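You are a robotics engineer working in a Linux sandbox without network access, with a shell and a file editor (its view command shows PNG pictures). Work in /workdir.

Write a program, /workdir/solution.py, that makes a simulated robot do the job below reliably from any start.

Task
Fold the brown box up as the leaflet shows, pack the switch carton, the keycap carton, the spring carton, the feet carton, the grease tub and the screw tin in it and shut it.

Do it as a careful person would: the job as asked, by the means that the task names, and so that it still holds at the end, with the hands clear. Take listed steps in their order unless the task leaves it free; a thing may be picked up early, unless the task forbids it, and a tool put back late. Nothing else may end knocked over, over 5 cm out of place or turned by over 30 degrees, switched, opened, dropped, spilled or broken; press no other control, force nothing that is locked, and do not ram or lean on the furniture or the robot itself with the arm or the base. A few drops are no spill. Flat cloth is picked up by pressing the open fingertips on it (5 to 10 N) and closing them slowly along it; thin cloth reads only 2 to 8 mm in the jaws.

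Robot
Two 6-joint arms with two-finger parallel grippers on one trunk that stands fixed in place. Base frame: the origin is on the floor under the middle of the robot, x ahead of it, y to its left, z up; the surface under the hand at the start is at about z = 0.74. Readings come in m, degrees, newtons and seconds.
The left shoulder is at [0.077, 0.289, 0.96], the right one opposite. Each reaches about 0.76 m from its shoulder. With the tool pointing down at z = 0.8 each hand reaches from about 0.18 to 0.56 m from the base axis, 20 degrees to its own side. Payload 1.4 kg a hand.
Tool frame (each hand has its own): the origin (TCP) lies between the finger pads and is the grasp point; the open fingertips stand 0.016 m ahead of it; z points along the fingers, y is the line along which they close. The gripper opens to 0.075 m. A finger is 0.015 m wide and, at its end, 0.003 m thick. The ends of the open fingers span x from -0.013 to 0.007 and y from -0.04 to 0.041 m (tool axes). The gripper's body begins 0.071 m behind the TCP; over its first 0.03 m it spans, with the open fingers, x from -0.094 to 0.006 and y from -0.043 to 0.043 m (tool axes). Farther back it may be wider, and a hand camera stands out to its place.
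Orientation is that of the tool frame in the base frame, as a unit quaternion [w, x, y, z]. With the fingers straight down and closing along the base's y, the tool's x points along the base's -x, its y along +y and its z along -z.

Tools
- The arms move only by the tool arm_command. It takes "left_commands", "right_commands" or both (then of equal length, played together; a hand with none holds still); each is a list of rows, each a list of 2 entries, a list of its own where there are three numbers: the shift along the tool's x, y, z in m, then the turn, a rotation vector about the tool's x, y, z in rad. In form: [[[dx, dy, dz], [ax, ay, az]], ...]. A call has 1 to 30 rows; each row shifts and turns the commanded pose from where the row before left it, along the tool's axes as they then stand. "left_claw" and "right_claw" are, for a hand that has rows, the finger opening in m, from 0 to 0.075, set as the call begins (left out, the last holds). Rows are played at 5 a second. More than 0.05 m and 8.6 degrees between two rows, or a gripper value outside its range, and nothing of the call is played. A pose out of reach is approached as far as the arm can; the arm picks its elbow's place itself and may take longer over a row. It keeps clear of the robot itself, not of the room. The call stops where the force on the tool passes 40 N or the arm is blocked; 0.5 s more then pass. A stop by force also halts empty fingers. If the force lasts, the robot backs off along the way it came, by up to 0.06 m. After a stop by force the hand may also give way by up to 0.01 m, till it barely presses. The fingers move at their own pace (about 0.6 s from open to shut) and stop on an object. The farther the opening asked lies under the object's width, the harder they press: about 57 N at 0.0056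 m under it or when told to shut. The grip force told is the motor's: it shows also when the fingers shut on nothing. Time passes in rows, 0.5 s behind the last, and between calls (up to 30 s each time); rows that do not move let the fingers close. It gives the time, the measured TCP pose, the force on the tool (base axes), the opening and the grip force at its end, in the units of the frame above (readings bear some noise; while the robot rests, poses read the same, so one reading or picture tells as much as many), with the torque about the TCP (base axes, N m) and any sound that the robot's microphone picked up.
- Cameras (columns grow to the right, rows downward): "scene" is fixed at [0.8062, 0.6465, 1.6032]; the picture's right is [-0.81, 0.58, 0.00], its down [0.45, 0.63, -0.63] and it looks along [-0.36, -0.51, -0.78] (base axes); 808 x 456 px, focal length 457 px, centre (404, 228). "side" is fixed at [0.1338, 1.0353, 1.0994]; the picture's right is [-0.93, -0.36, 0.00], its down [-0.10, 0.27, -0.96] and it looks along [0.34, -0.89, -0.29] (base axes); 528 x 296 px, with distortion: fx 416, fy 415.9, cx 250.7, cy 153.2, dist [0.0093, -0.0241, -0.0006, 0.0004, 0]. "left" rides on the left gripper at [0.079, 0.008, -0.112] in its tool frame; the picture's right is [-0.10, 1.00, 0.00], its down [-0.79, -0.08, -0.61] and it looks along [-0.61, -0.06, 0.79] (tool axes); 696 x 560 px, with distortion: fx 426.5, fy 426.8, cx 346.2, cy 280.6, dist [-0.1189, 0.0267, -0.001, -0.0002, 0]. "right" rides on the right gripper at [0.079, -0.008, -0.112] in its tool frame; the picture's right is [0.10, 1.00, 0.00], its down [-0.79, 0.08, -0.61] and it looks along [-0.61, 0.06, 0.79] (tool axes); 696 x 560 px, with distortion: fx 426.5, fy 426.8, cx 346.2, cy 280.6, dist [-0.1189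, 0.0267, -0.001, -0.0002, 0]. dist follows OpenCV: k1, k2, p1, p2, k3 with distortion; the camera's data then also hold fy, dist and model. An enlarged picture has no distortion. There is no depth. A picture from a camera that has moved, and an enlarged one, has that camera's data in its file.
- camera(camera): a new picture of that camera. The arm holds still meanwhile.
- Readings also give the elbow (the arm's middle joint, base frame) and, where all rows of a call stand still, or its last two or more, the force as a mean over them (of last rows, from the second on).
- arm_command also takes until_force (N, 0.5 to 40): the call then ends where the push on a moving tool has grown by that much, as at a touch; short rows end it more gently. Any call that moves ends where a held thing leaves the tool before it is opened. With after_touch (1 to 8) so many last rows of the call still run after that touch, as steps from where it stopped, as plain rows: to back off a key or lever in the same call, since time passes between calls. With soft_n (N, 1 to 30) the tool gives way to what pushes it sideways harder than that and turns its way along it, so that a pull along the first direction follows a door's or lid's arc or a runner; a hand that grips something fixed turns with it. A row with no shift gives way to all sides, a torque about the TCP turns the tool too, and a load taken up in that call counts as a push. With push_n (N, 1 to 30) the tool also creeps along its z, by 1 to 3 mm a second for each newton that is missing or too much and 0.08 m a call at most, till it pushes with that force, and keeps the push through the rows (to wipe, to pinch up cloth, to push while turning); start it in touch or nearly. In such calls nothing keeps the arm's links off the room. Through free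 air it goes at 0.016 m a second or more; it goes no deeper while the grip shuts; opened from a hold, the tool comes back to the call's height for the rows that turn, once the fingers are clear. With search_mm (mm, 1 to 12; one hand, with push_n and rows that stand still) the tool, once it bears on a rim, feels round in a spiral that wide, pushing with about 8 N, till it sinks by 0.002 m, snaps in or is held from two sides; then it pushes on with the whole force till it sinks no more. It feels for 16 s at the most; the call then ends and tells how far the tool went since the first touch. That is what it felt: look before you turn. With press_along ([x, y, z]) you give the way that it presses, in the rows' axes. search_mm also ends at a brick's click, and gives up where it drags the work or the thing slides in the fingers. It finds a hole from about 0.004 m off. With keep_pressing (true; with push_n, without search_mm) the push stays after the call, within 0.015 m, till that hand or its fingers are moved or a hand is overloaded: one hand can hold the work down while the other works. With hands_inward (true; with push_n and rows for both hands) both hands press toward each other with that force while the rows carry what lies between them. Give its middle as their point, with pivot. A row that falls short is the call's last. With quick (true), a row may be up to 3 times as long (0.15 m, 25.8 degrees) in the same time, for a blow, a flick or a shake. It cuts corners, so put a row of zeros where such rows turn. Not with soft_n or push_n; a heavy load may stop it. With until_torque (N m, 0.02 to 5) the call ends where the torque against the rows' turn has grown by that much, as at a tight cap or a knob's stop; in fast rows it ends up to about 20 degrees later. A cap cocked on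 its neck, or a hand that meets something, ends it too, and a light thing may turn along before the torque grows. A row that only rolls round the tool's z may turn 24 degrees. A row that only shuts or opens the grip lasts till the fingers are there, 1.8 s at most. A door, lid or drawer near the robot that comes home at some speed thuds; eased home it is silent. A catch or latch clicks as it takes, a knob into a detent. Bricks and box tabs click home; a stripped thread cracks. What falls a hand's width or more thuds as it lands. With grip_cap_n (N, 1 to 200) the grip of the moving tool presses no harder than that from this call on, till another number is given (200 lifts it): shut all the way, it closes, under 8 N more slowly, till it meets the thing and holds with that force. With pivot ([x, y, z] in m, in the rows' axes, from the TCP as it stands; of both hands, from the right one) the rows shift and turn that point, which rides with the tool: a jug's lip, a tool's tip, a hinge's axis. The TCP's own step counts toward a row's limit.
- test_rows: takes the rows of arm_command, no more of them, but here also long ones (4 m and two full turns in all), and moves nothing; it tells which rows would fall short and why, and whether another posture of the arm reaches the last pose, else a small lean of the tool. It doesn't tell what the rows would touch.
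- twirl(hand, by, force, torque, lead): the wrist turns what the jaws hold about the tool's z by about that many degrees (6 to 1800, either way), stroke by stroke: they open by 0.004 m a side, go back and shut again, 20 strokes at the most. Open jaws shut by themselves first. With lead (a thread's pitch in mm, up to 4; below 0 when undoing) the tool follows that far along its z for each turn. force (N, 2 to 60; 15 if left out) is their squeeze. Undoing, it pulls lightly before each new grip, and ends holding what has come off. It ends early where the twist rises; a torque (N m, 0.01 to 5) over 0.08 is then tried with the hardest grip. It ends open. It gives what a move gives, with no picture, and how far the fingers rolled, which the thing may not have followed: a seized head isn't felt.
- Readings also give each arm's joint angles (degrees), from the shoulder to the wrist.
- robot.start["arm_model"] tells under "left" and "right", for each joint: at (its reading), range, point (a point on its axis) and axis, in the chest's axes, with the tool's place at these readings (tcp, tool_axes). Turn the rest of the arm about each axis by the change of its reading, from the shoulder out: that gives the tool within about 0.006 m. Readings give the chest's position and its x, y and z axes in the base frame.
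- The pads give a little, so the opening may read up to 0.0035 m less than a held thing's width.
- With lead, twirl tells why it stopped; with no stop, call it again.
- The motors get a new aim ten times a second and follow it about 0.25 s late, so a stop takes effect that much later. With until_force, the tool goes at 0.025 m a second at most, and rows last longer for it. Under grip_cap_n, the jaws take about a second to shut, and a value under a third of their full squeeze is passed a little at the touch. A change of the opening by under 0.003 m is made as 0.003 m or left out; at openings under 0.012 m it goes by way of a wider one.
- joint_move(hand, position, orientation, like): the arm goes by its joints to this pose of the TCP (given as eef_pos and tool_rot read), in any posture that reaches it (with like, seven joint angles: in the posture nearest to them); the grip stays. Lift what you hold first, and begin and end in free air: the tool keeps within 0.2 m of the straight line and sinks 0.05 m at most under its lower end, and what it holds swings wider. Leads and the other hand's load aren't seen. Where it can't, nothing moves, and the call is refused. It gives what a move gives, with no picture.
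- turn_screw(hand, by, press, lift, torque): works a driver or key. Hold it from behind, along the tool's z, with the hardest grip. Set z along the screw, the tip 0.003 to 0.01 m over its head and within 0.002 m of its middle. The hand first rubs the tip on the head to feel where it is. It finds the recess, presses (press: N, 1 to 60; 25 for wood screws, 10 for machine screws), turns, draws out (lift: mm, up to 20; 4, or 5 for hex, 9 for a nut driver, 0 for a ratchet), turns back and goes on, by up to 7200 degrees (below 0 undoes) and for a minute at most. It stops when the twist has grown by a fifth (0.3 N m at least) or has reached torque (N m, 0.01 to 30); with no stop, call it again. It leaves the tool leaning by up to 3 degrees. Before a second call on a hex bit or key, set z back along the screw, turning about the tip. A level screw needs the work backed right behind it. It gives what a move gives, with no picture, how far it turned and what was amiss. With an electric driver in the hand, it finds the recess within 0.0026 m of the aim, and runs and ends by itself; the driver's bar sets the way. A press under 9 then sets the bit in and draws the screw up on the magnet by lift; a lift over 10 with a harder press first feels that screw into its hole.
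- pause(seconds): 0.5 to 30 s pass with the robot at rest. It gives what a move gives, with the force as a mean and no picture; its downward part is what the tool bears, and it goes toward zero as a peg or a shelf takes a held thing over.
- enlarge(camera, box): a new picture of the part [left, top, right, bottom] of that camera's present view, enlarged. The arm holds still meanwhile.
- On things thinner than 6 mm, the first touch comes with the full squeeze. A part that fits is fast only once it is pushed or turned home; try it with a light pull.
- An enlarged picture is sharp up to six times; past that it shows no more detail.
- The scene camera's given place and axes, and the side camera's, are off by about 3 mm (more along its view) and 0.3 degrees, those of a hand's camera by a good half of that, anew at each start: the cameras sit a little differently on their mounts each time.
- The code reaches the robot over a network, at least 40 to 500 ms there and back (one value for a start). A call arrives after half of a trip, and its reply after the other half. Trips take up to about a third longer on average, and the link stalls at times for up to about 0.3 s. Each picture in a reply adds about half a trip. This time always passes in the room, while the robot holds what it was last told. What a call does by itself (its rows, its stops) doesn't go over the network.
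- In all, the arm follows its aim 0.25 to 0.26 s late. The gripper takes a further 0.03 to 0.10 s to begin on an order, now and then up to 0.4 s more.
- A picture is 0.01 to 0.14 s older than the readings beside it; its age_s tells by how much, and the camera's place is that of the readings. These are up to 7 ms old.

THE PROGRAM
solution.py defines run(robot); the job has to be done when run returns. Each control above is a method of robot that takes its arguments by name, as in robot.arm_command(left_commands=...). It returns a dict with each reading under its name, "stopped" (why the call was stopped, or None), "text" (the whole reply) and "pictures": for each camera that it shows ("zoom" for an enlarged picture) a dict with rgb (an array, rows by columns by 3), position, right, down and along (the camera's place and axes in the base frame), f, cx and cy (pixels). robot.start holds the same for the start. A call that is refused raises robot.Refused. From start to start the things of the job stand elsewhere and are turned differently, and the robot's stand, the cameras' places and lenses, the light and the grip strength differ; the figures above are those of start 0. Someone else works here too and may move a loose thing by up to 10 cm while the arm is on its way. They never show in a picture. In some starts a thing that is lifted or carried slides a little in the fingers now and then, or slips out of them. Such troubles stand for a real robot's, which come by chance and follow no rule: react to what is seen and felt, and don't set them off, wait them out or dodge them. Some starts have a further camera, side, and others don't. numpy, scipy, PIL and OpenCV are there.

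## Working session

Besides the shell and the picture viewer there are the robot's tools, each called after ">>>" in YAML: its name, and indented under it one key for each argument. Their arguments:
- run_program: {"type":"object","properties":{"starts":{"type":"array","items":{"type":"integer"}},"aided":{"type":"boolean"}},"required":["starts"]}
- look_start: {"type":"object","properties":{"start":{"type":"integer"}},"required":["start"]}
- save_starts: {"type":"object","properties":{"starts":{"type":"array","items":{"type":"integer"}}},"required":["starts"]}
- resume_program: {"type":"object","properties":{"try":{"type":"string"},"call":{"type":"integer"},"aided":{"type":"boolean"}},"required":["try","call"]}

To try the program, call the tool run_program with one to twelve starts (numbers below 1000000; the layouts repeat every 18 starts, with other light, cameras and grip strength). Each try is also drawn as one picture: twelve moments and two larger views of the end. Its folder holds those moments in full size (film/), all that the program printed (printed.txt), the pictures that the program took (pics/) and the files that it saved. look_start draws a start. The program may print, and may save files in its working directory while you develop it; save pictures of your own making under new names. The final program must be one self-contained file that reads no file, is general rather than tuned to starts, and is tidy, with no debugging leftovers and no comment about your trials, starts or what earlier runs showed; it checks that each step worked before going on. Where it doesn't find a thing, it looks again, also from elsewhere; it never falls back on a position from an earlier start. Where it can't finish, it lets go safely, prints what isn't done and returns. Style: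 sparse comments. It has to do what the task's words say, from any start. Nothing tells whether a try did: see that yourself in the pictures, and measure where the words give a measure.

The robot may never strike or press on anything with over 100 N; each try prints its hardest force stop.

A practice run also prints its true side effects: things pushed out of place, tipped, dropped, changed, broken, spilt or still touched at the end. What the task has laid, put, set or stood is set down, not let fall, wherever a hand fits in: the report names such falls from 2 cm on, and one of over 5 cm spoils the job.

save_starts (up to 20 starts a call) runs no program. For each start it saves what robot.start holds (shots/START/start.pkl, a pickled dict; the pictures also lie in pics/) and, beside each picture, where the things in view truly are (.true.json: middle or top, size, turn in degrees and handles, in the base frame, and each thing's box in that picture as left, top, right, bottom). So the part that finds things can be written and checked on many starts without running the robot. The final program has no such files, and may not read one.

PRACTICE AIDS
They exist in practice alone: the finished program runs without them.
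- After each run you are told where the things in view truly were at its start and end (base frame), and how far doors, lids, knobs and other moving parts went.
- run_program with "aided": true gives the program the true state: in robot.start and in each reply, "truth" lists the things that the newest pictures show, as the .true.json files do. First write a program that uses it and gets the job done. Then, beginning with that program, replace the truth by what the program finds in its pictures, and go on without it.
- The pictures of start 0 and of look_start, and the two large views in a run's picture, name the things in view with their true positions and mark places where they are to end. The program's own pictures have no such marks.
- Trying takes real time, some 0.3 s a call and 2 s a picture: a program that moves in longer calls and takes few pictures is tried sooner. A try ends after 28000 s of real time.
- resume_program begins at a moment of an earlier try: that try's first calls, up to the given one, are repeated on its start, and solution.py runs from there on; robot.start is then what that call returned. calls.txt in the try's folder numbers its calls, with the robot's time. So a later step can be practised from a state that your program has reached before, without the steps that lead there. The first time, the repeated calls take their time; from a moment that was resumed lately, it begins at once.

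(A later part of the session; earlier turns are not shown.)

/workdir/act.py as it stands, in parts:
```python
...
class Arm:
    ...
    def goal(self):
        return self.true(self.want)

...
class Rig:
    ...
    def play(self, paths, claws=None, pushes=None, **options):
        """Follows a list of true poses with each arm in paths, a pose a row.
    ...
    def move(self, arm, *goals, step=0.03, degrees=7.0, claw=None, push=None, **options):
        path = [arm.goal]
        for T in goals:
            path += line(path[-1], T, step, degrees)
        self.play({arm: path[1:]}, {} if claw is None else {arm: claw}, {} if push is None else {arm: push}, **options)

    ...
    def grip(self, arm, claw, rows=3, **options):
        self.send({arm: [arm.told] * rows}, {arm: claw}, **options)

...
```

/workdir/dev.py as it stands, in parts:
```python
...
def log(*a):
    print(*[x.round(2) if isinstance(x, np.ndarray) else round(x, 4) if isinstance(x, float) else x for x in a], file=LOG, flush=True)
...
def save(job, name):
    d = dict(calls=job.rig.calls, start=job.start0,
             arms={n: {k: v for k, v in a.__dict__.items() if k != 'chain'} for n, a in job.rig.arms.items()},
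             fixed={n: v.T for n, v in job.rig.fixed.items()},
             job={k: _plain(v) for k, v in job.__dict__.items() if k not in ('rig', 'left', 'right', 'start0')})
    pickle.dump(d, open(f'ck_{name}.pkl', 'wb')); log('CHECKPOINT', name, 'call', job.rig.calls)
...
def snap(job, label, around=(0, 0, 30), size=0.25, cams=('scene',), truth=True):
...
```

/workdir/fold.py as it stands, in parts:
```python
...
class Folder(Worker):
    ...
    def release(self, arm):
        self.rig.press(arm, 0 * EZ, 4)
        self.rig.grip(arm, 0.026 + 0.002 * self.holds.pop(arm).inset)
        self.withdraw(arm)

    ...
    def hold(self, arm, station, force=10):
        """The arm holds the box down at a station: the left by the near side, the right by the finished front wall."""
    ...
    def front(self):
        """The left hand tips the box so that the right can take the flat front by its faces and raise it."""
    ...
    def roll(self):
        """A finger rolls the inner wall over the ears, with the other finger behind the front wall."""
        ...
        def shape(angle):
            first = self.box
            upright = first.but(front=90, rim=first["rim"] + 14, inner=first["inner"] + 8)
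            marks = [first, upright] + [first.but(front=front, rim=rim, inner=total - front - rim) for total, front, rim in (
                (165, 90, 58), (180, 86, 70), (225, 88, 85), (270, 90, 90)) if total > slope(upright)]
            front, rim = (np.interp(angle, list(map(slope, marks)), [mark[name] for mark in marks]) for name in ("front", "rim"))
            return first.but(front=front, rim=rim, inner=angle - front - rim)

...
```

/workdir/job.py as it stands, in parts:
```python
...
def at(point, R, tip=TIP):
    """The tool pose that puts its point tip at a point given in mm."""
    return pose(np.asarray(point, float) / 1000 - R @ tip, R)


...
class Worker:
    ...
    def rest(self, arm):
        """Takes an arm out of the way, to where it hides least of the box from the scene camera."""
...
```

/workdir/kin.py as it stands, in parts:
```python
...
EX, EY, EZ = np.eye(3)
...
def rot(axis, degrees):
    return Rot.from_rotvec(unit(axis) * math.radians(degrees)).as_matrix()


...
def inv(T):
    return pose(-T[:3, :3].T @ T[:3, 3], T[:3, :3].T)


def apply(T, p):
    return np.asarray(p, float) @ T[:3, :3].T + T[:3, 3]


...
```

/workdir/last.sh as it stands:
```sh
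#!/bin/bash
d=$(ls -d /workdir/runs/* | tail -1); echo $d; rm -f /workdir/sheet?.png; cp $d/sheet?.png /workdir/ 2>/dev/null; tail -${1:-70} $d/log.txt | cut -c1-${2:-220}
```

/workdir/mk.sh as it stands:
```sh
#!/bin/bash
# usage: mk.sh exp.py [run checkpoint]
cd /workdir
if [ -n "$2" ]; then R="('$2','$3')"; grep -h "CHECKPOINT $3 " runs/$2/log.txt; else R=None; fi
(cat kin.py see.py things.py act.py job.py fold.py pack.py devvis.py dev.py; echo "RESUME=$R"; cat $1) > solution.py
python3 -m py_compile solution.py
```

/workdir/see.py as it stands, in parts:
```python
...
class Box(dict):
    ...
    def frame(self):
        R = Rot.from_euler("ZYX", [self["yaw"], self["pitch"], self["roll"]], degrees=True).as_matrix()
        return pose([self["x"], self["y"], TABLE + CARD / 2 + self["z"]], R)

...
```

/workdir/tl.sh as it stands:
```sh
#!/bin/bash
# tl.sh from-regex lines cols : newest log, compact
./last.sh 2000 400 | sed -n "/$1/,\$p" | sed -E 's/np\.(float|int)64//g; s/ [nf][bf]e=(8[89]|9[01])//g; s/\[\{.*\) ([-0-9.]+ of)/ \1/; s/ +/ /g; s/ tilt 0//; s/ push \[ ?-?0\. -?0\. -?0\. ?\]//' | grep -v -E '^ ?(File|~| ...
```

```bash
cd /workdir && sed -n '/^PANELS/,/^}/p' see.py; grep -n "CARD\b" kin.py see.py act.py | head -5; ls runs/073_start0/*.png; cat devvis.py | head -60; sed -n 1,60p dev.py
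```

```text
PANELS = _blank()
NAMES = list(PANELS)
SLOTS = [np.array([(s * 0.0375, -0.0736, 0), (s * 0.074, -0.0736, 0), (s * 0.074, -0.078, 0), (s * 0.0375, -0.078, 0)])[::s]
         for s in (1, -1)]
PLACE = ("x", "y", "yaw", "z", "roll", "pitch")


class Box(dict):
    """Where the base lies (m, degrees) and how far each crease is folded (degrees)."""

    def __init__(self, *args, **values):
        super().__init__({key: 0.0 for key in PLACE + tuple(NAMES[1:])})
        self.update(*args, **values)

    def but(self, *args, **values):
        other = Box(self)
        other.update(*args, **values)
        return other

    @property
    def frame(self):
        R = Rot.from_euler("ZYX", [self["yaw"], self["pitch"], self["roll"]], degrees=True).as_matrix()
        return pose([self["x"], self["y"], TABLE + CARD / 2 + self["z"]], R)

    def panels(self):
        out = {"base": self.frame}
        for name in NAMES[1:]:
            parent, point, axis, _ = PANELS[name]
            out[name] = out[parent] @ turn_about(point, axis, math.radians(self[name]))
        return out


def _free_edges(step=0.006):
    """Samples of the cut edges: panel index, point, direction (the card lies to its left)."""
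    index, points, directions = [], [], []
    loops = [(i, PANELS[name][3]) for i, name in enumerate(NAMES)] + [(0, slot) for slot in SLOTS]
    for k, (i, loop) in enumerate(loops):
        for a, b in zip(loop, np.roll(loop, -1, 0)):
            length = np.linalg.norm(b - a)
            d = (b - a) / length
            n = int(length / step)
            for p in a + np.outer((np.arange(n) + 0.5) / max(n, 1), b - a):
                beyond = p + 0.0005 * np.cross(d, EZ)
                if k < len(NAMES) and any(_within(PANELS[m][3], beyond[None])[0] for m in NAMES):
                    continue
                index.append(i), points.append(p), directions.append(d)
    return np.array(index), np.array(points), np.array(directions)


def _within(outline, points, margin=0.0):
    edge = np.roll(outline, -1, 0) - outline
    normal = np.c_[-edge[:, 1], edge[:, 0]] / np.linalg.norm(edge, axis=1)[:, None]
    return (points[:, :2] @ normal.T - (outline[:, :2] * normal).sum(1) > margin).all(1)


EDGE_PANEL, EDGE_POINT, EDGE_ALONG = _free_edges()


# ---------------------------------------------------------------- pictures

class View:
    """A picture with its camera; T is the camera's frame (right, down, along)."""

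    def __init__(self, picture, T=None):
        self.rgb = picture["rgb"]
        axes = np.column_stack([picture[k] for k in ("right", "down", "along")])
        self.told = pose(picture["position"], Rot.from_matrix(axes).as_matrix())
        self.T = self.told if T is None else T
        self.f = np.array([picture["f"], picture.get("fy", picture["f"])])
        self.centre = np.array([picture["cx"], picture["cy"]]) - 0.5
        self.dist = picture.get("dist")
        self.size = np.array(self.rgb.shape[1::-1])
        self.light = cv2.GaussianBlur(np.log(self.rgb.astype(np.float32) + 12), (0, 0), 0.7)
        self.hidden = np.zeros(self.rgb.shape[:2], np.uint8)

    def pixels(self, points, T=None):
        T = self.T if T is None else T
        d = (np.asarray(points, float) - T[:3, 3]) @ T[:3, :3]
        z = np.maximum(d[..., 2], 1e-3)
        x, y = d[..., 0] / z, d[..., 1] / z
        if self.dist is not None:
            k1, k2, p1, p2, k3 = self.dist
            r2 = np.minimum(x * x + y * y, 2.0)
            s = 1 + r2 * (k1 + r2 * (k2 + r2 * k3))
            x, y = x * s + 2 * p1 * x * y + p2 * (r2 + 2 * x * x), y * s + p1 * (r2 + 2 * y * y) + 2 * p2 * x * y
        return np.stack([x, y], -1) * self.f + self.centre

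    def sample(self, image, uv):
        uv = np.asarray(uv, np.float32)
        grid = uv.reshape(len(uv), -1, 2)
        out = cv2.remap(image, grid, None, cv2.INTER_LINEAR, borderMode=cv2.BORDER_REPLICATE)
        return out.reshape(uv.shape[:-1] + image.shape[2:])

    def shows(self, uv, margin=3):
        inside = ((uv > margin) & (uv < self.size - 1 - margin)).all(-1)
        ij = np.clip(np.nan_to_num(uv), 0, self.size - 1).astype(int)
        return inside & (self.hidden[ij[..., 1], ij[..., 0]] == 0)

    def hide(self, solids):
        for corners in solids:
            depth = (corners - self.T[:3, 3]) @ self.T[:3, 2]
            if depth.min() > 0.015:
                uv = np.clip(self.pixels(corners), -3000, 3000).astype(np.int32)
                cv2.fillConvexPoly(self.hidden, cv2.convexHull(uv), 1)


def block(x, y, z):
    return np.array([(a, b, c) for a in x for b in y for c in z], float)


def hand_solids(opening, grow=0.0):
    """Convex parts of a hand, in its tool frame."""
    g, half = grow, opening / 2
    parts = [block((-0.094 - g, 0.008 + g), (-0.048 - g, 0.048 + g), (-0.1, -0.069 + 2 * g)),
             block((-0.076 - g, -0.012 + g), (-0.032 - g, 0.032 + g), (-0.21, -0.1))]
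    for s in (-1, 1):
        tip, waist, root = (block((x - g, 0.007 + g), (s * (half - g), s * (half + thick + g)), (z,)) for x, thick, z in (
            (-0.009, 0.003, 0.016 + g), (-0.032, 0.008, -0.012), (-0.072, 0.026, -0.052)))
        heel = block((-0.094 - g, 0.007 + g), (s * (half - g), s * (half + 0.03 + g)), (-0.05, -0.075))
        parts += [np.r_[tip, waist], np.r_[waist, root], heel]
    return parts


# ---------------------------------------------------------------- fitting the box to pictures

def edge_points(box):
    """The cut edges' middle line, direction and face normal in the room."""
    frames = np.array([T for T in map(box.panels().get, NAMES)])[EDGE_PANEL]
    R = frames[:, :3, :3]
    return (np.einsum("nij,nj->ni", R, EDGE_POINT) + frames[:, :3, 3],
            np.einsum("nij,nj->ni", R, EDGE_ALONG), R[:, :, 2])


def unblocked(box, eye, points, own):
    """Whether no other panel stands between the eye and each point."""
    clear = np.ones(len(points), bool)
    frames = box.panels()
    for i, name in enumerate(NAMES):
        T = inv(frames[name])
        e, p = apply(T, eye), apply(T, points)
        with np.errstate(divide="ignore", invalid="ignore"):
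            t = (e[2] - np.sign(e[2]) * CARD / 2) / (e[2] - p[:, 2])
        behind = (t > 0) & (t < 1) & (np.abs(p[:, 2] - np.sign(e[2]) * CARD / 2) > 0.0008) & (own != i)
        clear &= ~(behind & _within(PANELS[name][3], e + np.nan_to_num(t)[:, None] * (p - e), -0.0015))
    return clear


def seen_edges(view, box, T, panels=None):
    """The edges of the faces turned to the camera: index, side of the card, pixel, normal out of the face."""
    points, along, normal = edge_points(box)
    ray = T[:3, 3] - points
    facing = (ray * normal).sum(1) / np.linalg.norm(ray, axis=1)
    side = np.sign(facing)
    points = points + normal * side[:, None] * CARD / 2
    uv = view.pixels(points, T)
    tangent = view.pixels(points + 0.001 * along, T) - uv
    length = np.linalg.norm(tangent, axis=1)
    out = np.c_[-tangent[:, 1], tangent[:, 0]] * (side / np.maximum(length, 1e-6))[:, None]
    depth = -ray @ T[:3, 2]
    ok = (np.abs(facing) > 0.02) & (depth > 0.03) & (length * depth > 0.00025 * view.f[0]) & view.shows(uv)
    if panels is not None:
        ok &= np.isin(EDGE_PANEL, [NAMES.index(name) for name in panels])
    ok[ok] = unblocked(box, T[:3, 3], points[ok], EDGE_PANEL[ok])
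    return np.flatnonzero(ok), side[ok], uv[ok], out[ok]


def profiles(view, uv, out, reach):
    """Step in log brightness across each edge, at offsets -reach..reach pixels along its normal."""
    steps = np.arange(-reach - 1, reach + 1.01, 0.5)
    tangent = np.c_[-out[:, 1], out[:, 0]]
    grid = uv[:, None, None] + steps[None, :, None, None] * out[:, None, None] \
        + np.array([-2.0, 0, 2.0])[None, None, :, None] * tangent[:, None, None]
    light = view.sample(view.light, grid).mean(2)
    return steps[2:-2], light[:, :-4] - light[:, 4:]


def nudge(T, d, about):
    """T moved by d[:3] and turned by the rotation vector d[3:] round a point."""
    R = Rot.from_rotvec(d[3:]).as_matrix()
    return pose(about + d[:3] - R @ about, R) @ T


def adjust(views, model, count, reaches, panels=None):
    """Fits count unknowns of spread 1 so that the box's edges meet those in the pictures.

    model(x) gives the box and each view's camera frame. Returns x and, per view and
    panel, how many edge samples were found and how many were in sight."""
    x = np.zeros(count)
    for reach in reaches:
        box, cameras = model(x)
        matches = []
        for view, T in zip(views, cameras):
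            index, side, uv, out = seen_edges(view, box, T, panels)
            shift, weight = find_steps(view, uv, out, reach, lambda step: np.maximum(step, -0.6 * step))
            matches.append((index, side, uv + shift[:, None] * out, out, weight))

        def misses(x):
            box, cameras = model(x)
            points, _, normal = edge_points(box)
            return np.concatenate([
                ((view.pixels(points[index] + normal[index] * side[:, None] * CARD / 2, T) - uv) * out).sum(1)
                for view, T, (index, side, uv, out, _) in zip(views, cameras, matches)])

        x = robust_step(misses, x, np.concatenate([m[4] for m in matches]), reach)
    miss = np.split(np.abs(misses(x)), np.cumsum([len(m[0]) for m in matches])[:-1])
    report = np.array([[np.bincount(EDGE_PANEL[m[0]], w, len(NAMES)) for w in ((d < 1.3) * m[4], None)]
                       for m, d in zip(matches, miss)])
    for view, T in zip(views, model(x)[1]):
        view.T = T
    return x, report


def find_steps(view, uv, out, reach, strength_of):
    """How far along out the best brightness step lies from each pixel, and how clear it is."""
    if len(uv) == 0:
        return np.zeros(0), np.zeros(0)
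    offsets, step = profiles(view, uv, out, reach)
    strength = strength_of(step.mean(2))
    best = (np.minimum(strength, 0.25 + 0.2 * strength) * np.exp(-0.5 * (offsets / reach) ** 2)).argmax(1)
    best = np.clip(best, 1, len(offsets) - 2)
    a, b, c = (strength[np.arange(len(best)), best + k] for k in (-1, 0, 1))
    shift = offsets[best] + 0.5 * np.clip((a - c) / np.minimum(2 * (a - 2 * b + c), -1e-6), -1, 1)
    return shift, np.clip((b - 0.02) / 0.08, 0, 1) * (b >= 0.97 * np.maximum(a, c))


def robust_step(misses, x, weights, reach):
    miss = misses(x)
    J = np.column_stack([(misses(x + 1e-3 * e) - miss) / 1e-3 for e in np.eye(len(x))])
    dx = np.zeros(len(x))
    for width in np.geomspace(reach, max(0.25 * reach, 0.6), 6):
        w = weights / (1 + ((miss + J @ dx) / width) ** 2) ** 2 / (1 + width) ** 2
        dx = -np.linalg.solve(J.T @ (w[:, None] * J) + np.eye(len(x)), J.T @ (w * miss) + x)
    return x + dx


def fit(views, box, free, loose, reaches=(8, 5, 3, 2, 2), panels=None):
    """Fits the box's values named in free (name: spread) and the cameras.

    loose gives for each view None or (spread in m, spread in degrees, the point it turns about)."""
    keys = list(free)
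    movers = [i for i, spread in enumerate(loose) if spread is not None]
    scale = np.r_[[free[k] for k in keys],
                  [v for i in movers for v in [loose[i][0]] * 3 + [math.radians(loose[i][1])] * 3]]
    starts = [view.T for view in views]

    def model(x):
        v = x * scale
        cameras = list(starts)
        for n, i in enumerate(movers):
            cameras[i] = nudge(starts[i], v[len(keys) + 6 * n:][:6], loose[i][2])
        return box.but({k: box[k] + d for k, d in zip(keys, v)}), cameras

    x, report = adjust(views, model, len(scale), reaches, panels)
    return model(x)[0], report


def tally(report, names=NAMES):
    """How many of these panels' edge samples were found, and how many were in sight."""
    return report.reshape(-1, 2, len(NAMES))[:, :, [NAMES.index(n) for n in names]].sum((0, 2))


def share(report, names=NAMES):
    found, sought = tally(report, names)
    return found / max(sought, 1)


def merit(report):
    return report[:, 0].sum() - 0.45 * report[:, 1].sum()


def best_fit(views, boxes, free, loose, reaches, panels=None):
    """Of the fits begun at each of these boxes, the one whose edges show best; later ones must be clearly better."""
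    starts, best = [view.T for view in views], None
    for box in boxes:
        for view, T in zip(views, starts):
            view.T = T
        box, report = fit(views, box, free, loose, reaches, panels)
        if best is None or merit(report) > merit(best[1]) + 1.5:
            best = box, report, [view.T for view in views]
    for view, T in zip(views, best[2]):
        view.T = T
    return best[:2]


def offspring(name):
    return [other for other in NAMES if name in lineage(other)]


def likely(views, box, name, shown):
    """Of all the states that a crease and those in a row with it can have, the few that suit the pictures best."""
    if name == "front":
        rims = {b: np.interp(b, (0, 140, 180), (0, 36, 82)) for b in range(0, 181, 5)}
        boxes = [box.but(front=a, rim=rim, inner=b - rim) for a in range(0, 91, 3) for b, rim in rims.items() if b <= 20 + 2 * a]
    elif name == "back":
        boxes = [box.but(back=a, lid=b) for a in range(0, 91, 5) for b in range(0, 91, 4)]
    else:
        boxes = [box.but({name: a}) for a in range(-16, 105, 4)]
    scores = np.zeros(len(boxes))
    for view in views:
        maps = edge_maps(view, 4)
        maps = np.maximum(maps, 0.8 * np.roll(maps, 6, 0))
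        for i, box in enumerate(boxes):
            uv, out = seen_edges(view, box, view.T, shown)[2:]
            single = np.unique(uv // 7, axis=0, return_index=True)[1]
            scores[i] += 0.4 * len(single) - map_score(view, maps, uv[single], out[single])
    return [boxes[i] for i in np.argsort(scores)[:12]]


def fit_folds(views, box, free, loose):
    """Fits the box; a crease whose spread in free is 8 degrees or more is sought over three times that, from LOST on everywhere."""
    unsure = [name for name in NAMES if free.get(name, 0) >= 8]
    starts = [view.T for view in views]
    for i, name in enumerate(unsure):
        later = [other for other in unsure[i + 1:] if free[name] >= LOST or other not in offspring(name)]
        shown = [panel for panel in NAMES if not set(later) & set(lineage(panel))]
        boxes = [box.but({name: box[name] + by}) for by in sorted(np.arange(-3, 3.1, 0.75) * free[name], key=abs)]
        box = best_fit(views, boxes if free[name] < LOST else likely(views, box, name, shown),
                       {key: min(spread, 4) for key, spread in free.items() if key in PLACE or key in shown}, loose, (12, 7, 4, 2), shown)[0]
        for view, T in zip(views, starts):
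            view.T = T
    return fit(views, box, {key: min(spread, 4) for key, spread in free.items()}, loose, (12, 8, 5, 3, 2, 2))


def lineage(name):
    return [name] + lineage(PANELS[name][0]) if name else []


def edge_maps(view, blur, grey=None):
    """For 12 directions, how sharply the picture darkens that way."""
    grey = view.light.mean(2) if grey is None else grey
    gx, gy = (cv2.Sobel(grey, cv2.CV_32F, *d) / 4 for d in ((1, 0), (0, 1)))
    size = np.hypot(gx, gy) + 1e-6
    strong = np.clip((size - 0.03) / 0.12, 0, 1) * (view.hidden == 0)
    maps = []
    for a in np.radians(np.arange(0, 360, 30)):
        m = strong * np.clip(-(gx * math.cos(a) + gy * math.sin(a)) / size, 0, 1) ** 6
        k = 2 * int(blur) + 1
        maps.append(cv2.GaussianBlur(cv2.dilate(m.astype(np.float32), np.ones((k, k))), (0, 0), 0.5 + blur / 2))
    return np.array(maps)


def map_score(view, maps, uv, out):
    """Sum of the edge maps at pixels uv (..., n, 2) whose outward normals are out."""
    way = np.round(np.arctan2(out[..., 1], out[..., 0]) / math.radians(30)).astype(int) % 12
    ij = np.round(uv).astype(int)
    inside = ((ij >= 0) & (ij < view.size)).all(-1)
    ij = np.clip(ij, 0, view.size - 1)
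    return (maps[way, ij[..., 1], ij[..., 0]] * inside).sum(-1)


def seek_camera(view, box, pixels=60, degrees=6):
    """Turns the camera to where the box's edges best meet the picture's."""
    index, side, uv, out = seen_edges(view, box, view.T)
    if len(index) < 10:
        return
    points = edge_points(box)[0][index]
    maps = edge_maps(view, 3)
    step = 4 / view.f[0]
    pans = np.arange(-(pixels // 4), pixels // 4 + 1) * step
    best = (-1, None)
    for roll in np.radians(np.arange(-degrees, degrees + 0.1, 1.5)):
        def turned(a, b):
            return view.T @ pose([0, 0, 0], Rot.from_rotvec([a, b, roll]).as_matrix())
        base = view.pixels(points, turned(0, 0))
        da, db = ((view.pixels(points, turned(*d)) - base) / 0.02 for d in ((0.02, 0), (0, 0.02)))
        score = map_score(view, maps, base + pans[:, None, None, None] * da + pans[None, :, None, None] * db, out)
        i, j = np.unravel_index(score.argmax(), score.shape)
        if score[i, j] > best[0]:
            best = (score[i, j], turned(pans[i], pans[j]))
    view.T = best[1]


def seek_box(view, box, span=0.16, degrees=45):
    """The place near the given one at which the box's edges best meet the picture's."""
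    for step, turn, blur in ((0.007, 2.0, 2), (0.002, 0.6, 0)):
        maps = edge_maps(view, blur)
        shifts = np.arange(-span, span + 1e-6, step)
        shifts = np.array([(a, b, 0) for a in shifts for b in shifts])
        best = (-1, None)
        for yaw in box["yaw"] + np.arange(-degrees, degrees + 0.01, turn):
            turned = box.but(yaw=yaw)
            points, along, normal = edge_points(turned)
            side = np.sign(((view.T[:3, 3] - points) * normal).sum(1))
            points = points + normal * side[:, None] * CARD / 2
            keep = np.flatnonzero(unblocked(turned, view.T[:3, 3], points, EDGE_PANEL))[::2]
            points, along, side = points[keep], along[keep], side[keep]
            tangent = view.pixels(points + 0.001 * along) - view.pixels(points)
            out = np.c_[-tangent[:, 1], tangent[:, 0]] * side[:, None]
            score = map_score(view, maps, view.pixels(points + shifts[:, None]), out)
            if score.max() > best[0]:
                dx, dy, _ = shifts[score.argmax()]
                best = (score.max(), turned.but(x=box["x"] + dx, y=box["y"] + dy))
        box, span, degrees = best[1], 1.5 * step, 1.5 * turn
    return box


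def finger_outline(opening):
    """Samples of the fingers' outline as a hand camera sees it: point, direction, outward side."""
    points, along, sides = [], [], []
    outer = [(-50, 23), (-42, 19.8), (-32, 15.5), (-22, 11.4), (-14, 7.8), (-8, 6.4), (0, 5), (8, 3.6), (14, 2.5)]
    inner = [(14, -5.1), (8, -10.4), (0, -17.5), (-8, -23), (-16, -28.7), (-24, -33.5), (-32, -38.6)]
    half = opening * 500
    for s in (-1, 1):
        for line in ([(6.5, s * (half + t), z) for z, t in outer], [(x, s * half, z) for z, x in inner],
                     [(4, s * half, 14.3), (-4.1, s * half, 14.3)], [(6.5, s * (half + 2.2), 14.3), (6.5, s * (half + 0.8), 14.3)]):
            line = np.array(line) / 1000
            for a, b in zip(line[:-1], line[1:]):
                for u in (0.25, 0.75):
                    points.append(a + u * (b - a)), along.append(unit(b - a)), sides.append(s)
    return np.array(points), np.array(along), np.array(sides)


def fit_mount(views, mount, opening):
    """The hand camera's true frame in the tool's, from where its pictures show the open fingers."""
    points, along, sides = finger_outline(opening)

    def camera(x):
        return nudge(mount, np.r_[x[:3] * 0.0018, x[3:] * 0.002], mount[:3, 3])

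    x = np.zeros(6)
    for reach in (14, 10, 6, 4, 2, 2):
        uv = views[0].pixels(points, camera(x))
        tangent = views[0].pixels(points + 0.001 * along, camera(x)) - uv
        out = np.c_[-tangent[:, 1], tangent[:, 0]] * (sides / np.linalg.norm(tangent, axis=1))[:, None]
        found = [find_steps(view, uv, out, reach, lambda step: -step - 0.06) for view in views]

        def misses(x):
            moved = ((views[0].pixels(points, camera(x)) - uv) * out).sum(1)
            return np.concatenate([moved - shift for shift, _ in found])

        x = robust_step(misses, x, 4 * np.concatenate([weight for _, weight in found]) / len(views), 2 * reach)
    return camera(x)
see.py:6:CARD = 0.003
see.py:62:        return pose([self["x"], self["y"], TABLE + CARD / 2 + self["z"]], R)
see.py:181:            t = (e[2] - np.sign(e[2]) * CARD / 2) / (e[2] - p[:, 2])
see.py:182:        behind = (t > 0) & (t < 1) & (np.abs(p[:, 2] - np.sign(e[2]) * CARD / 2) > 0.0008) & (own != i)
see.py:193:    points = points + normal * side[:, None] * CARD / 2
runs/073_start0/film.png
runs/073_start0/sheet0.png
runs/073_start0/sheet1.png
runs/073_start0/sheet2.png
from PIL import Image, ImageDraw
def overlay(view,box,scale=1,name=None):
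    im=cv2.resize(view.rgb,None,fx=scale,fy=scale,interpolation=cv2.INTER_CUBIC)
    idx,side,uv,out=seen_edges(view,box,view.T)
    for p in (uv+0.5)*scale-0.5: cv2.circle(im,(int(round(p[0]*16)),int(round(p[1]*16))),14,(0,255,255),-1,cv2.LINE_AA,4)
    h=cv2.resize(view.hidden,None,fx=scale,fy=scale,interpolation=cv2.INTER_NEAREST)
    cs,_=cv2.findContours(h,cv2.RETR_LIST,cv2.CHAIN_APPROX_SIMPLE); cv2.drawContours(im,cs,-1,(255,0,0),1)
    if name: Image.fromarray(im).save(name)
    return im
def tile(ims,out,cols=3,scale=1.0,labels=None):
    w=int(max(i.shape[1] for i in ims)*scale); h=int(max(i.shape[0] for i in ims)*scale)
    M=Image.new('RGB',(w*cols,h*((len(ims)+cols-1)//cols)))
    for j,i in enumerate(ims):
        I=Image.fromarray(i).resize((int(i.shape[1]*scale),int(i.shape[0]*scale)),Image.LANCZOS)
        ImageDraw.Draw(I).text((3,3),str(labels[j] if labels else j),fill='yellow')
        M.paste(I,((j%cols)*w,(j//cols)*h))
    M.save(out)
def true_box(things):
    th={t['name']:t for t in things}
    b=th['brown box']; box=Box(x=b['centre'][0],y=b['centre'][1],yaw=b['yaw'])
    M={'left side':'near','right side':'far','left front ear':'near front ear','left back ear':'near back ear','right front ear':'far front ear','right back ear':'far back ear','front wall':'front','wall top':'rim','inner wall':'inner','back wall':'back','lid':'lid','left lid wing':'near wing','right lid wing':'far wing'}
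    got={}
    for n,t in th.items():
        if 'now' in t:
            k=M.get(n[10:],'tuck'); box[k]=t['now']; got[k]=t
    def res(v):
        P=box.but(x=v[0],y=v[1],yaw=v[2]).panels()
        r=[np.array(b['centre'][:2])-v[:2],[(b['yaw']-v[2])*0.001]]
        for k,t in got.items():
            if k in('near','far','front','back'): 
                r.append(apply(P[k],PANELS[k][1])[:2]-t['pivot'][:2]); r.append((np.array(t['axis'])[:2]-(P[k][:3,:3]@PANELS[k][2])[:2])*0.1)
            elif k in ('rim','inner') and 'front' in got and 'rim' in got: r.append(apply(P[k],PANELS[k][1])[:2]-t['pivot'][:2])
        return np.concatenate(r)
    v=least_squares(res,[box['x'],box['y'],box['yaw']],x_scale=[.001,.001,1]).x
    box.update(x=v[0],y=v[1],yaw=v[2]); box.known=list(got)
    return box

def draw_thing(im,view,t):
    for p in view.pixels(apply(t.T,next(t.edges()))): cv2.circle(im,(int(p[0]*16),int(p[1]*16)),12,(255,0,255) if t.score<0.6 else (0,255,255),-1,cv2.LINE_AA,4)


import pickle, os
LOG = open('log.txt', 'w')
def log(*a):
    print(*[x.round(2) if isinstance(x, np.ndarray) else round(x, 4) if isinstance(x, float) else x for x in a], file=LOG, flush=True)
_call = Rig.call
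def _counted(self, control, **k):
    self.calls = getattr(self, 'calls', 0) + 1
    r = _call(self, control, **k)
    if 'truth' in r: self.truth = r['truth']
    if r.get('text'):
        for l in r['text'].split('\n'):
            if not l.startswith(('left_', 'right_', 'chest', 'clock', 'left joints', 'right joints', 'taken', 'stops so far')) and 'times; it has' not in l: log('   TEXT', self.calls, l)
    return r
Rig.call = _counted
def _plain(o):
    if isinstance(o, Box): return ('Box', dict(o))
    if isinstance(o, View): return ('View', {k: v for k, v in o.__dict__.items() if k not in ('light',)})
    if isinstance(o, Arm): return ('Arm', o.name)
    if isinstance(o, Grasp): return ('Grasp', (o.name, o.r, o.along, o.slant, o.flip, o.inset))
    if isinstance(o, dict) and o and all(isinstance(t, Thing) for t in o.values()): return ('Things', {k: (t.name, t.T, t.size) for k, t in o.items()})
    if isinstance(o, dict) and o and all(isinstance(t, Grasp) for t in o.values()): return ('Holds', {k.name: _plain(t)[1] for k, t in o.items()})
    return ('raw', o)
def save(job, name):
    d = dict(calls=job.rig.calls, start=job.start0,
             arms={n: {k: v for k, v in a.__dict__.items() if k != 'chain'} for n, a in job.rig.arms.items()},
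             fixed={n: v.T for n, v in job.rig.fixed.items()},
             job={k: _plain(v) for k, v in job.__dict__.items() if k not in ('rig', 'left', 'right', 'start0')})
    pickle.dump(d, open(f'ck_{name}.pkl', 'wb')); log('CHECKPOINT', name, 'call', job.rig.calls)
def begin(robot):
    if not RESUME:
        job = Job(robot); job.start0 = {k: v for k, v in robot.start.items()}; job.rig.calls = 0
        return job
    d = pickle.load(open(f'/workdir/runs/{RESUME[0]}/ck_{RESUME[1]}.pkl', 'rb'))
    class Fake:
        start = d['start']
    job = Job(Fake); job.rig.robot = robot; job.start0 = d['start']; job.rig.calls = d['calls']
    for n, a in job.rig.arms.items(): a.__dict__.update(d['arms'][n])
    for n, T in d['fixed'].items(): job.rig.fixed[n].T = T
    for k, (kind, v) in d['job'].items(): setattr(job, k, Box(v) if kind == 'Box' else job.rig.arms[v] if kind == 'Arm' else Grasp(*v) if kind == 'Grasp' else {n: Thing(*t) for n, t in v.items()} if kind == 'Things' else {job.rig.arms[n]: Grasp(*t) for n, t in v.items()} if kind == 'Holds' else v)
    return job
SHOTS = []
def snap(job, label, around=(0, 0, 30), size=0.25, cams=('scene',), truth=True):
    for c in cams:
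        v = job.rig.picture(c, apply(job.box.frame, np.array(around) / 1000), size) if c not in OTHER else job.rig.picture(c)
        SHOTS.append((label, v.rgb))
    msg = ''
    if truth and getattr(job.rig, 'truth', None):
        try:
            tb = true_box(job.rig.truth); b = [t for t in job.rig.truth if t['name'] == 'brown box'][0]
            msg = f"x {tb['x']:.4f} y {tb['y']:.4f} yaw {tb['yaw']:.1f} z {b['centre'][2]} tilt {b.get('tilt')} " + ' '.join(f'{k}={tb[k]:.0f}' for k in tb.known if abs(tb[k]) > 0.5)
            job.tb = tb
        except Exception as e: msg = repr(e)
    log(f'[{len(SHOTS) - 1}]', label, '|', short(msg))
def short(m):
    for a in ('near', 'far'):
        for b in ('front', 'back'): m = m.replace(f'{a} {b} ear', a[0] + b[0] + 'e')
    return m
def state(job, arm):
```

```bash
cd /workdir && sed -n '/^def _blank/,/^PANELS/p' see.py | head -42; sed -n 60,100p dev.py | cut -c1-220; python3 -c "
from PIL import Image
for i in range(3): print(Image.open(f'runs/073_start0/sheet{i}.png').size)"
```

```text
def _blank():
    """Panels as name: (parent, hinge point, hinge axis, outline); flat, in mm.

    x runs from the near side to the far side, y from the front wall to the lid."""
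    def mirrored(half):
        return half + [(-x, y) for x, y in reversed(half)]

    panels = {
        "base": (None, (0, 0), (1, 0), mirrored([(101.5, -81.5), (101.5, 81.5)])),
        "front": ("base", (0, -81.5), (-1, 0), mirrored([(102.5, -134.5), (102.5, -81.5)])),
        "rim": ("front", (0, -134.5), (-1, 0), mirrored([(98.7, -141.5), (98.7, -134.5)])),
        "inner": ("rim", (0, -141.5), (-1, 0), mirrored([(96, -192.7), (98.7, -141.5)])),
        "back": ("base", (0, 81.5), (1, 0), mirrored([(101.5, 81.5), (101.5, 134.5)])),
        "lid": ("back", (0, 134.5), (1, 0), mirrored([(97, 134.5), (97, 287.7)])),
        "tuck": ("lid", (0, 287.7), (1, 0), mirrored([(91.5, 287.7), (81, 331)])),
    }
    for name, s in (("near", -1), ("far", 1)):
        def side(points):
            return [(s * x, y) for x, y in points][::s]

        ear = [(104.5, 78), (153, 78), (153, 119), (143, 138), (104.5, 138)]
        panels[name] = ("base", (s * 101.5, 0), (0, -s), side([(101.5, -78), (154.5, -78), (154.5, 78), (101.5, 78)]))
        panels[name + " front ear"] = (name, (0, -78), (-1, 0), side([(x, -y) for x, y in reversed(ear)]))
        panels[name + " back ear"] = (name, (0, 78), (1, 0), side(ear))
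        panels[name + " wing"] = ("lid", (s * 97, 0), (0, -s), side(
            [(97, 141), (107, 143), (115, 149), (129, 167), (142.3, 191.5), (142.3, 263), (97, 281)]))
    return {name: (parent, np.r_[point, 0] / 1000, np.r_[axis, 0.0], np.c_[outline, np.zeros(len(outline))] / 1000)
            for name, (parent, point, axis, outline) in panels.items()}


PANELS = _blank()
def state(job, arm):
    Bi = inv(job.box.frame)
    log('    ', arm.name, 'tip', (1000 * apply(Bi @ arm.now, arm.contact)).round(1), 'lag', (1000 * Bi[:3, :3] @ (apply(arm.now, arm.contact) - apply(arm.goal, arm.contact))).round(1), 'push', (Bi[:3, :3] @ arm.push).rou
def finish(cols=3, width=540):
    if SHOTS:
        ims = [cv2.resize(s[1], None, fx=width / s[1].shape[1], fy=width / s[1].shape[1], interpolation=cv2.INTER_AREA) if s[1].shape[1] / s[1].shape[0] > 1.5 else cv2.resize(s[1][:440], (int(width * 0.564 * 696 / 440), 
        for k in range(0, len(ims), 12):
            tile(ims[k:k + 12], f'sheet{k // 12}.png', cols, 1.0, [f'{i} {s[0]}' for i, s in enumerate(SHOTS)][k:k + 12])
        for i, s in enumerate(SHOTS): Image.fromarray(s[1]).save(f'shot{i}.jpg', quality=90)
def run(robot):
    import traceback
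    job = begin(robot)
    try:
        experiment(job)
    except Exception:
        log(traceback.format_exc()[-900:]); print('FAILED')
    finally:
        finish()
def check(job, views, report, free, arm):
    msg = ''
    if getattr(job.rig, 'truth', None):
        try:
            tb = true_box(job.rig.truth); b = job.box
            msg = f"err {1000*(b['x']-tb['x']):.1f} {1000*(b['y']-tb['y']):.1f} {b['yaw']-tb['yaw']:.1f} " + ' '.join(f"{k}={b[k]:.0f}/{tb[k]:.0f}" if k in tb.known else f"{k}={b[k]:.0f}/?" for k in NAMES[1:] if k in fre
        except Exception as e: msg = repr(e)
    else: msg = ' '.join(f"{k}={job.box[k]:.3g}" for k in free)
    fx = (1000 * (apply(arm.fix, arm.now[:3, 3]) - arm.now[:3, 3])).round(1) if arm else ''
    log('look', job.rig.calls, ' '.join(f'{share(r):.2f}/{int(r[1].sum())}' for r in report), fx, short(msg))
    if KEEPVIEWS:
        pickle.dump(dict(views=[dict(rgb=cv2.imencode('.jpg', v.rgb, [1, 95])[1], T=v.T, f=v.f, centre=v.centre, dist=v.dist, hidden=cv2.imencode('.png', v.hidden)[1]) for v in views], box=dict(job.box), free=free, truth
KEEPVIEWS = True
def tilt(job, arm, name):
    T = inv(crease(job.box, name)) @ arm.now; w = arm.opening / 2
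    tips = sorted([1000 * apply(T, TIP + [0, s * w, 0]) for s in (1, -1)], key=lambda p: p[0])
    log('      in', tips[0][[0, 2]].round(1), 'out', tips[1][[0, 2]].round(1), 'open', round(2000 * w, 1), 'grip', job.rig.reply[arm.name + '_grasp_force'], 'F', arm.force)

def keep(job, view, name=None):
    tr = {t['name']: t for t in getattr(job.rig, 'truth', None) or []}
    msg = ''
    for k, t in job.known().items():
        if name in (None, k):
(1620, 1220)
(1620, 1220)
(1620, 915)
```

```bash
cd /workdir && cat > sh.py <<'E'
import sys,cv2,numpy as np
# sh.py RUN:N ... -> tmp.png ; env W width, C cols, Z crop fraction
import os
W=int(os.environ.get('W',500));C=int(os.environ.get('C',3));Z=float(os.environ.get('Z',1))
ims=[]
for a in sys.argv[1:]:
    r,ns=a.split(':')
    for n in ns.split(','):
        im=cv2.imread(f'runs/{r}/shot{n}.jpg'); h,w=im.shape[:2]
        im=im[int(h*(1-Z)/2):int(h*(1+Z)/2),int(w*(1-Z)/2):int(w*(1+Z)/2)]
        im=cv2.resize(im,(W,int(W*0.564)),interpolation=cv2.INTER_AREA)
        im=np.clip(255*(im/255.)**0.7,0,255).astype(np.uint8)
        cv2.putText(im,f'{r[4:]} {n}',(3,14),0,0.5,(0,255,255)); ims.append(im)
while len(ims)%C: ims.append(ims[0]*0)
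cv2.imwrite('tmp.png',np.vstack([np.hstack(ims[i:i+C]) for i in range(0,len(ims),C)]))
E
Z=0.8 python3 sh.py 073_start0:22,23,24 073_start2:14,15,16
```

```text
(no output)
```

View /workdir/tmp.png

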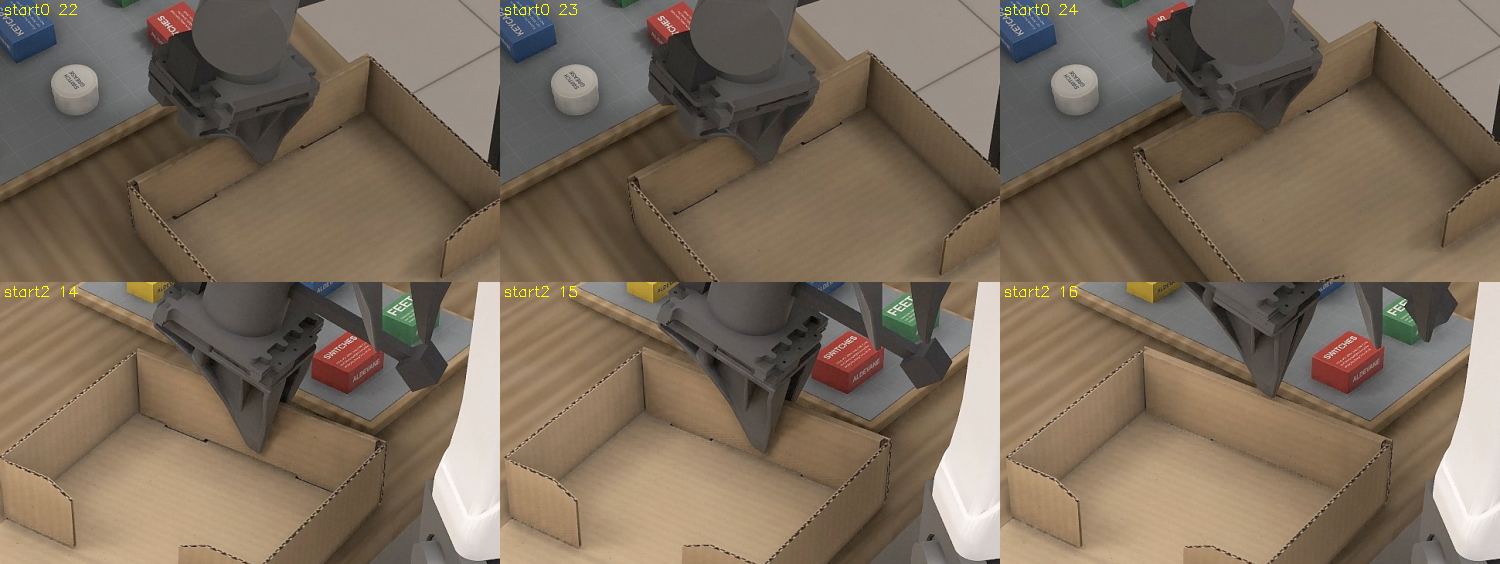

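```bash
cd /workdir && cat >> dev.py <<'E'
def fine(job, label):
    snap(job, label, (-55, -72, 5), 0.09)
    t = {t['name'][10:]: t['now'] for t in job.rig.truth if 'now' in t}
    try: f, r, i = t['front wall'], t['wall top'], t['inner wall']
    except KeyError: log('   unseen', list(t)); return
    a = np.radians(np.cumsum([f, r, i])); L = np.array([53, 7, 54])
    log(f'      f {f} r {r} i {i}  tab y {-81.5 - L @ np.cos(a):.2f} z {L @ np.sin(a):.2f} open {1000 * job.right.opening:.1f} grip', job.rig.reply['right_grasp_force'], 'clicks', job.rig.clicks)
E
cat > e80.py <<'E'
def experiment(job):
    self = job; rig, arm = job.rig, job.right
    self.front(); self.hold(self.left, "roll"); self.roll()
    save(job, 'rolled')
    fine(job, 'rolled')
    self.release(self.left); self.rest(self.left)
    B = self.box.frame
    along, flip = 1000 * apply(inv(B), arm.goal[:3, 3])[0], np.sign(arm.goal[:3, 1] @ B[:3, 1])
    def tool(slant, inward=0.0, height=12.0, lean=0.0):
        return B @ at((along, inward - 78, height), rot(EX, lean) @ rot(EY, slant) @ frame(-EZ, flip * EY))
    slant, lean = -15, -11
    rig.move(arm, tool(slant, 7, 14), tool(slant, 8, 12, lean), degrees=4, claw=0.028, push=-2 * EZ)
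    fine(job, 'open')
    rig.play({arm: [tool(slant, 4, 12, lean)] + [tool(slant, 0, 12, lean)] * 4}, {arm: 0.0})
    fine(job, 'shut')
    rig.move(arm, tool(slant), degrees=3)
    save(job, 'in')
    fine(job, 'in')
    for cap in (20, 8, 5, 3, 1.5):
        rig.grip(arm, 0.0, 6, grip_cap_n=cap); fine(job, f'cap {cap}')
    rig.grip(arm, 0.012, 6, grip_cap_n=200); fine(job, '12')
    rig.grip(arm, 0.016, 6); fine(job, '16')
E
./mk.sh e80.py 073_start0 2; grep -n "clicks" act.py
```

```text
CHECKPOINT 2 call 305
183:        self.reply, self.clicks = None, 0
195:            self.clicks += sum(line.count("click") for line in reply["text"].splitlines() if line.startswith("heard"))
```

>>> resume_program:
  try: "073_start0"
  call: 305
  aided: true

```text
start 0: the program ran to its end; ended at 926 s after 150 calls; force stops 0; side effects: none; picture: runs/074_start0/film.png
truly, at the start (base frame, m): brown box middle [0.454, 0.197, 0.741], turned -13.0 degrees; switch carton middle [0.376, -0.094, 0.762], turned -89.0 degrees; brown box inside top [0.455, 0.199, 0.743], turned -13.0 degrees; keycap carton middle [0.473, -0.173, 0.763], turned -89.0 degrees; spring carton middle [0.566, -0.091, 0.761], turned -89.0 degrees; feet carton middle [0.378, -0.174, 0.761], turned -89.0 degrees; grease tub middle [0.471, -0.093, 0.762], turned -89.0 degrees; screw tin middle [0.568, -0.171, 0.761], turned -89.0 degrees; brown box left front ear middle [0.306, 0.12, 0.741], turned to -0.0 degrees (shut 90.0, open 0.0); brown box front wall middle [0.431, 0.091, 0.741], turned to -0.0 degrees (shut 90.0, open 0.0); brown box wall top middle [0.424, 0.062, 0.741], turned to -0.0 degrees (shut 90.0, open 0.0); brown box left side middle [0.329, 0.225, 0.741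], turned to 0.0 degrees (shut 90.0, open 0.0); brown box inner wall middle [0.418, 0.034, 0.741], turned to -0.0 degrees (shut 90.0, open 0.0); spare parts board middle [0.472, -0.133, 0.746], turned -89.0 degrees; brown box left back ear middle [0.353, 0.33, 0.741], turned to 0.0 degrees (shut 90.0, open 0.0); brown box right front ear middle [0.556, 0.064, 0.741], turned to -0.0 degrees (shut 90.0, open 0.0)
truly, at the end (base frame, m): brown box middle [0.401, 0.108, 0.742], turned 0.0 degrees; switch carton middle [0.376, -0.094, 0.762], turned -89.0 degrees; brown box inside top [0.401, 0.11, 0.743], turned 0.0 degrees; keycap carton middle [0.473, -0.173, 0.763], turned -89.0 degrees; spring carton middle [0.566, -0.091, 0.761], turned -89.0 degrees; feet carton middle [0.378, -0.174, 0.761], turned -89.0 degrees; grease tub middle [0.471, -0.093, 0.762], turned -89.0 degrees; screw tin middle [0.568, -0.171, 0.761], turned -89.0 degrees; brown box front wall middle [0.401, 0.026, 0.768], turned to 89.7 degrees (shut 90.0, open 0.0); brown box inner wall middle [0.401, 0.034, 0.77], turned to 104.8 degrees (shut 90.0, open 0.0); brown box wall top middle [0.401, 0.03, 0.795], turned to 74.1 degrees (shut 90.0, open 0.0); brown box left front ear middle [0.329, 0.029, 0.768], turned to 89.6 degrees (shut 90.0, open 0.0); brown box right front ear middle [0.474, 0.03, 0.769], turned to 89.6 degrees (shut 90.0, open 0.0); brown box left side middle [0.3, 0.108, 0.768], turned to 90.3 degrees (shut 90.0, open 0.0); brown box right side middle [0.503, 0.109, 0.768], turned to 88.6 degrees (shut 90.0, open 0.0); brown box left back ear middle [0.328, 0.187, 0.768], turned to 88.7 degrees (shut 90.0, open 0.0)
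truly, parts that move: brown box left front ear turns from 90 (shut) to 0 (open) degrees: -0 at the start, -26.7 to 151.3 on the way, 89.6 at the end; brown box front wall turns from 90 (shut) to 0 (open) degrees: -0 at the start, -2.4 to 90.5 on the way, 89.7 at the end; brown box wall top turns from 90 (shut) to 0 (open) degrees: -0 at the start, -0.5 to 93.7 on the way, 74.1 at the end; brown box left side turns from 90 (shut) to 0 (open) degrees: 0 at the start, 0 to 147.2 on the way, 90.3 at the end; brown box inner wall turns from 90 (shut) to 0 (open) degrees: -0 at the start, -1 to 109.9 on the way, 104.8 at the end; brown box left back ear turns from 90 (shut) to 0 (open) degrees: 0 at the start, -27 to 151.2 on the way, 88.7 at the end; brown box right front ear turns from 90 (shut) to 0 (open) degrees: -0 at the start, -27.8 to 151.9 on the way, 89.6 at the end; brown box left lid wing turns from 90 (shut) to 0 (open) degrees: 0 at the start, 0 to 0.6 on the way, 0.5 at the end
```

```bash
cd /workdir && ./tl.sh 'CHECKPOINT rolled' 60 170 | grep -v '^\['
```

```text
CHECKPOINT rolled call 430
 f 89.9 r 70.3 i 109.8 tab y -75.01 z 1.37 open 8.6 grip 57.4 clicks 0
 f 89.7 r 74.5 i 104.5 tab y -73.82 z 0.92 open 28.6 grip 0.5 clicks 0
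 f 90.4 r 74.0 i 106.3 tab y -75.05 z 0.89 open 8.6 grip 56.6 clicks 0
CHECKPOINT in call 440
 f 90.0 r 72.0 i 108.2 tab y -75.03 z 1.16 open 8.3 grip 57.0 clicks 0
 f 89.9 r 72.0 i 108.2 tab y -75.03 z 1.17 open 8.8 grip 23.0 clicks 0
 f 89.9 r 72.0 i 108.1 tab y -74.94 z 1.17 open 9.1 grip 8.2 clicks 0
 f 89.9 r 72.0 i 108.1 tab y -74.94 z 1.17 open 9.1 grip 7.7 clicks 0
 f 89.9 r 72.0 i 108.1 tab y -74.94 z 1.17 open 9.1 grip 5.9 clicks 0
 f 89.9 r 72.0 i 108.1 tab y -74.94 z 1.17 open 9.1 grip 5.9 clicks 0
 f 89.7 r 74.1 i 104.8 tab y -73.74 z 0.97 open 12.2 grip 0.1 clicks 0
 f 89.7 r 74.1 i 104.8 tab y -73.74 z 0.97 open 16.1 grip 0.0 clicks 0
```

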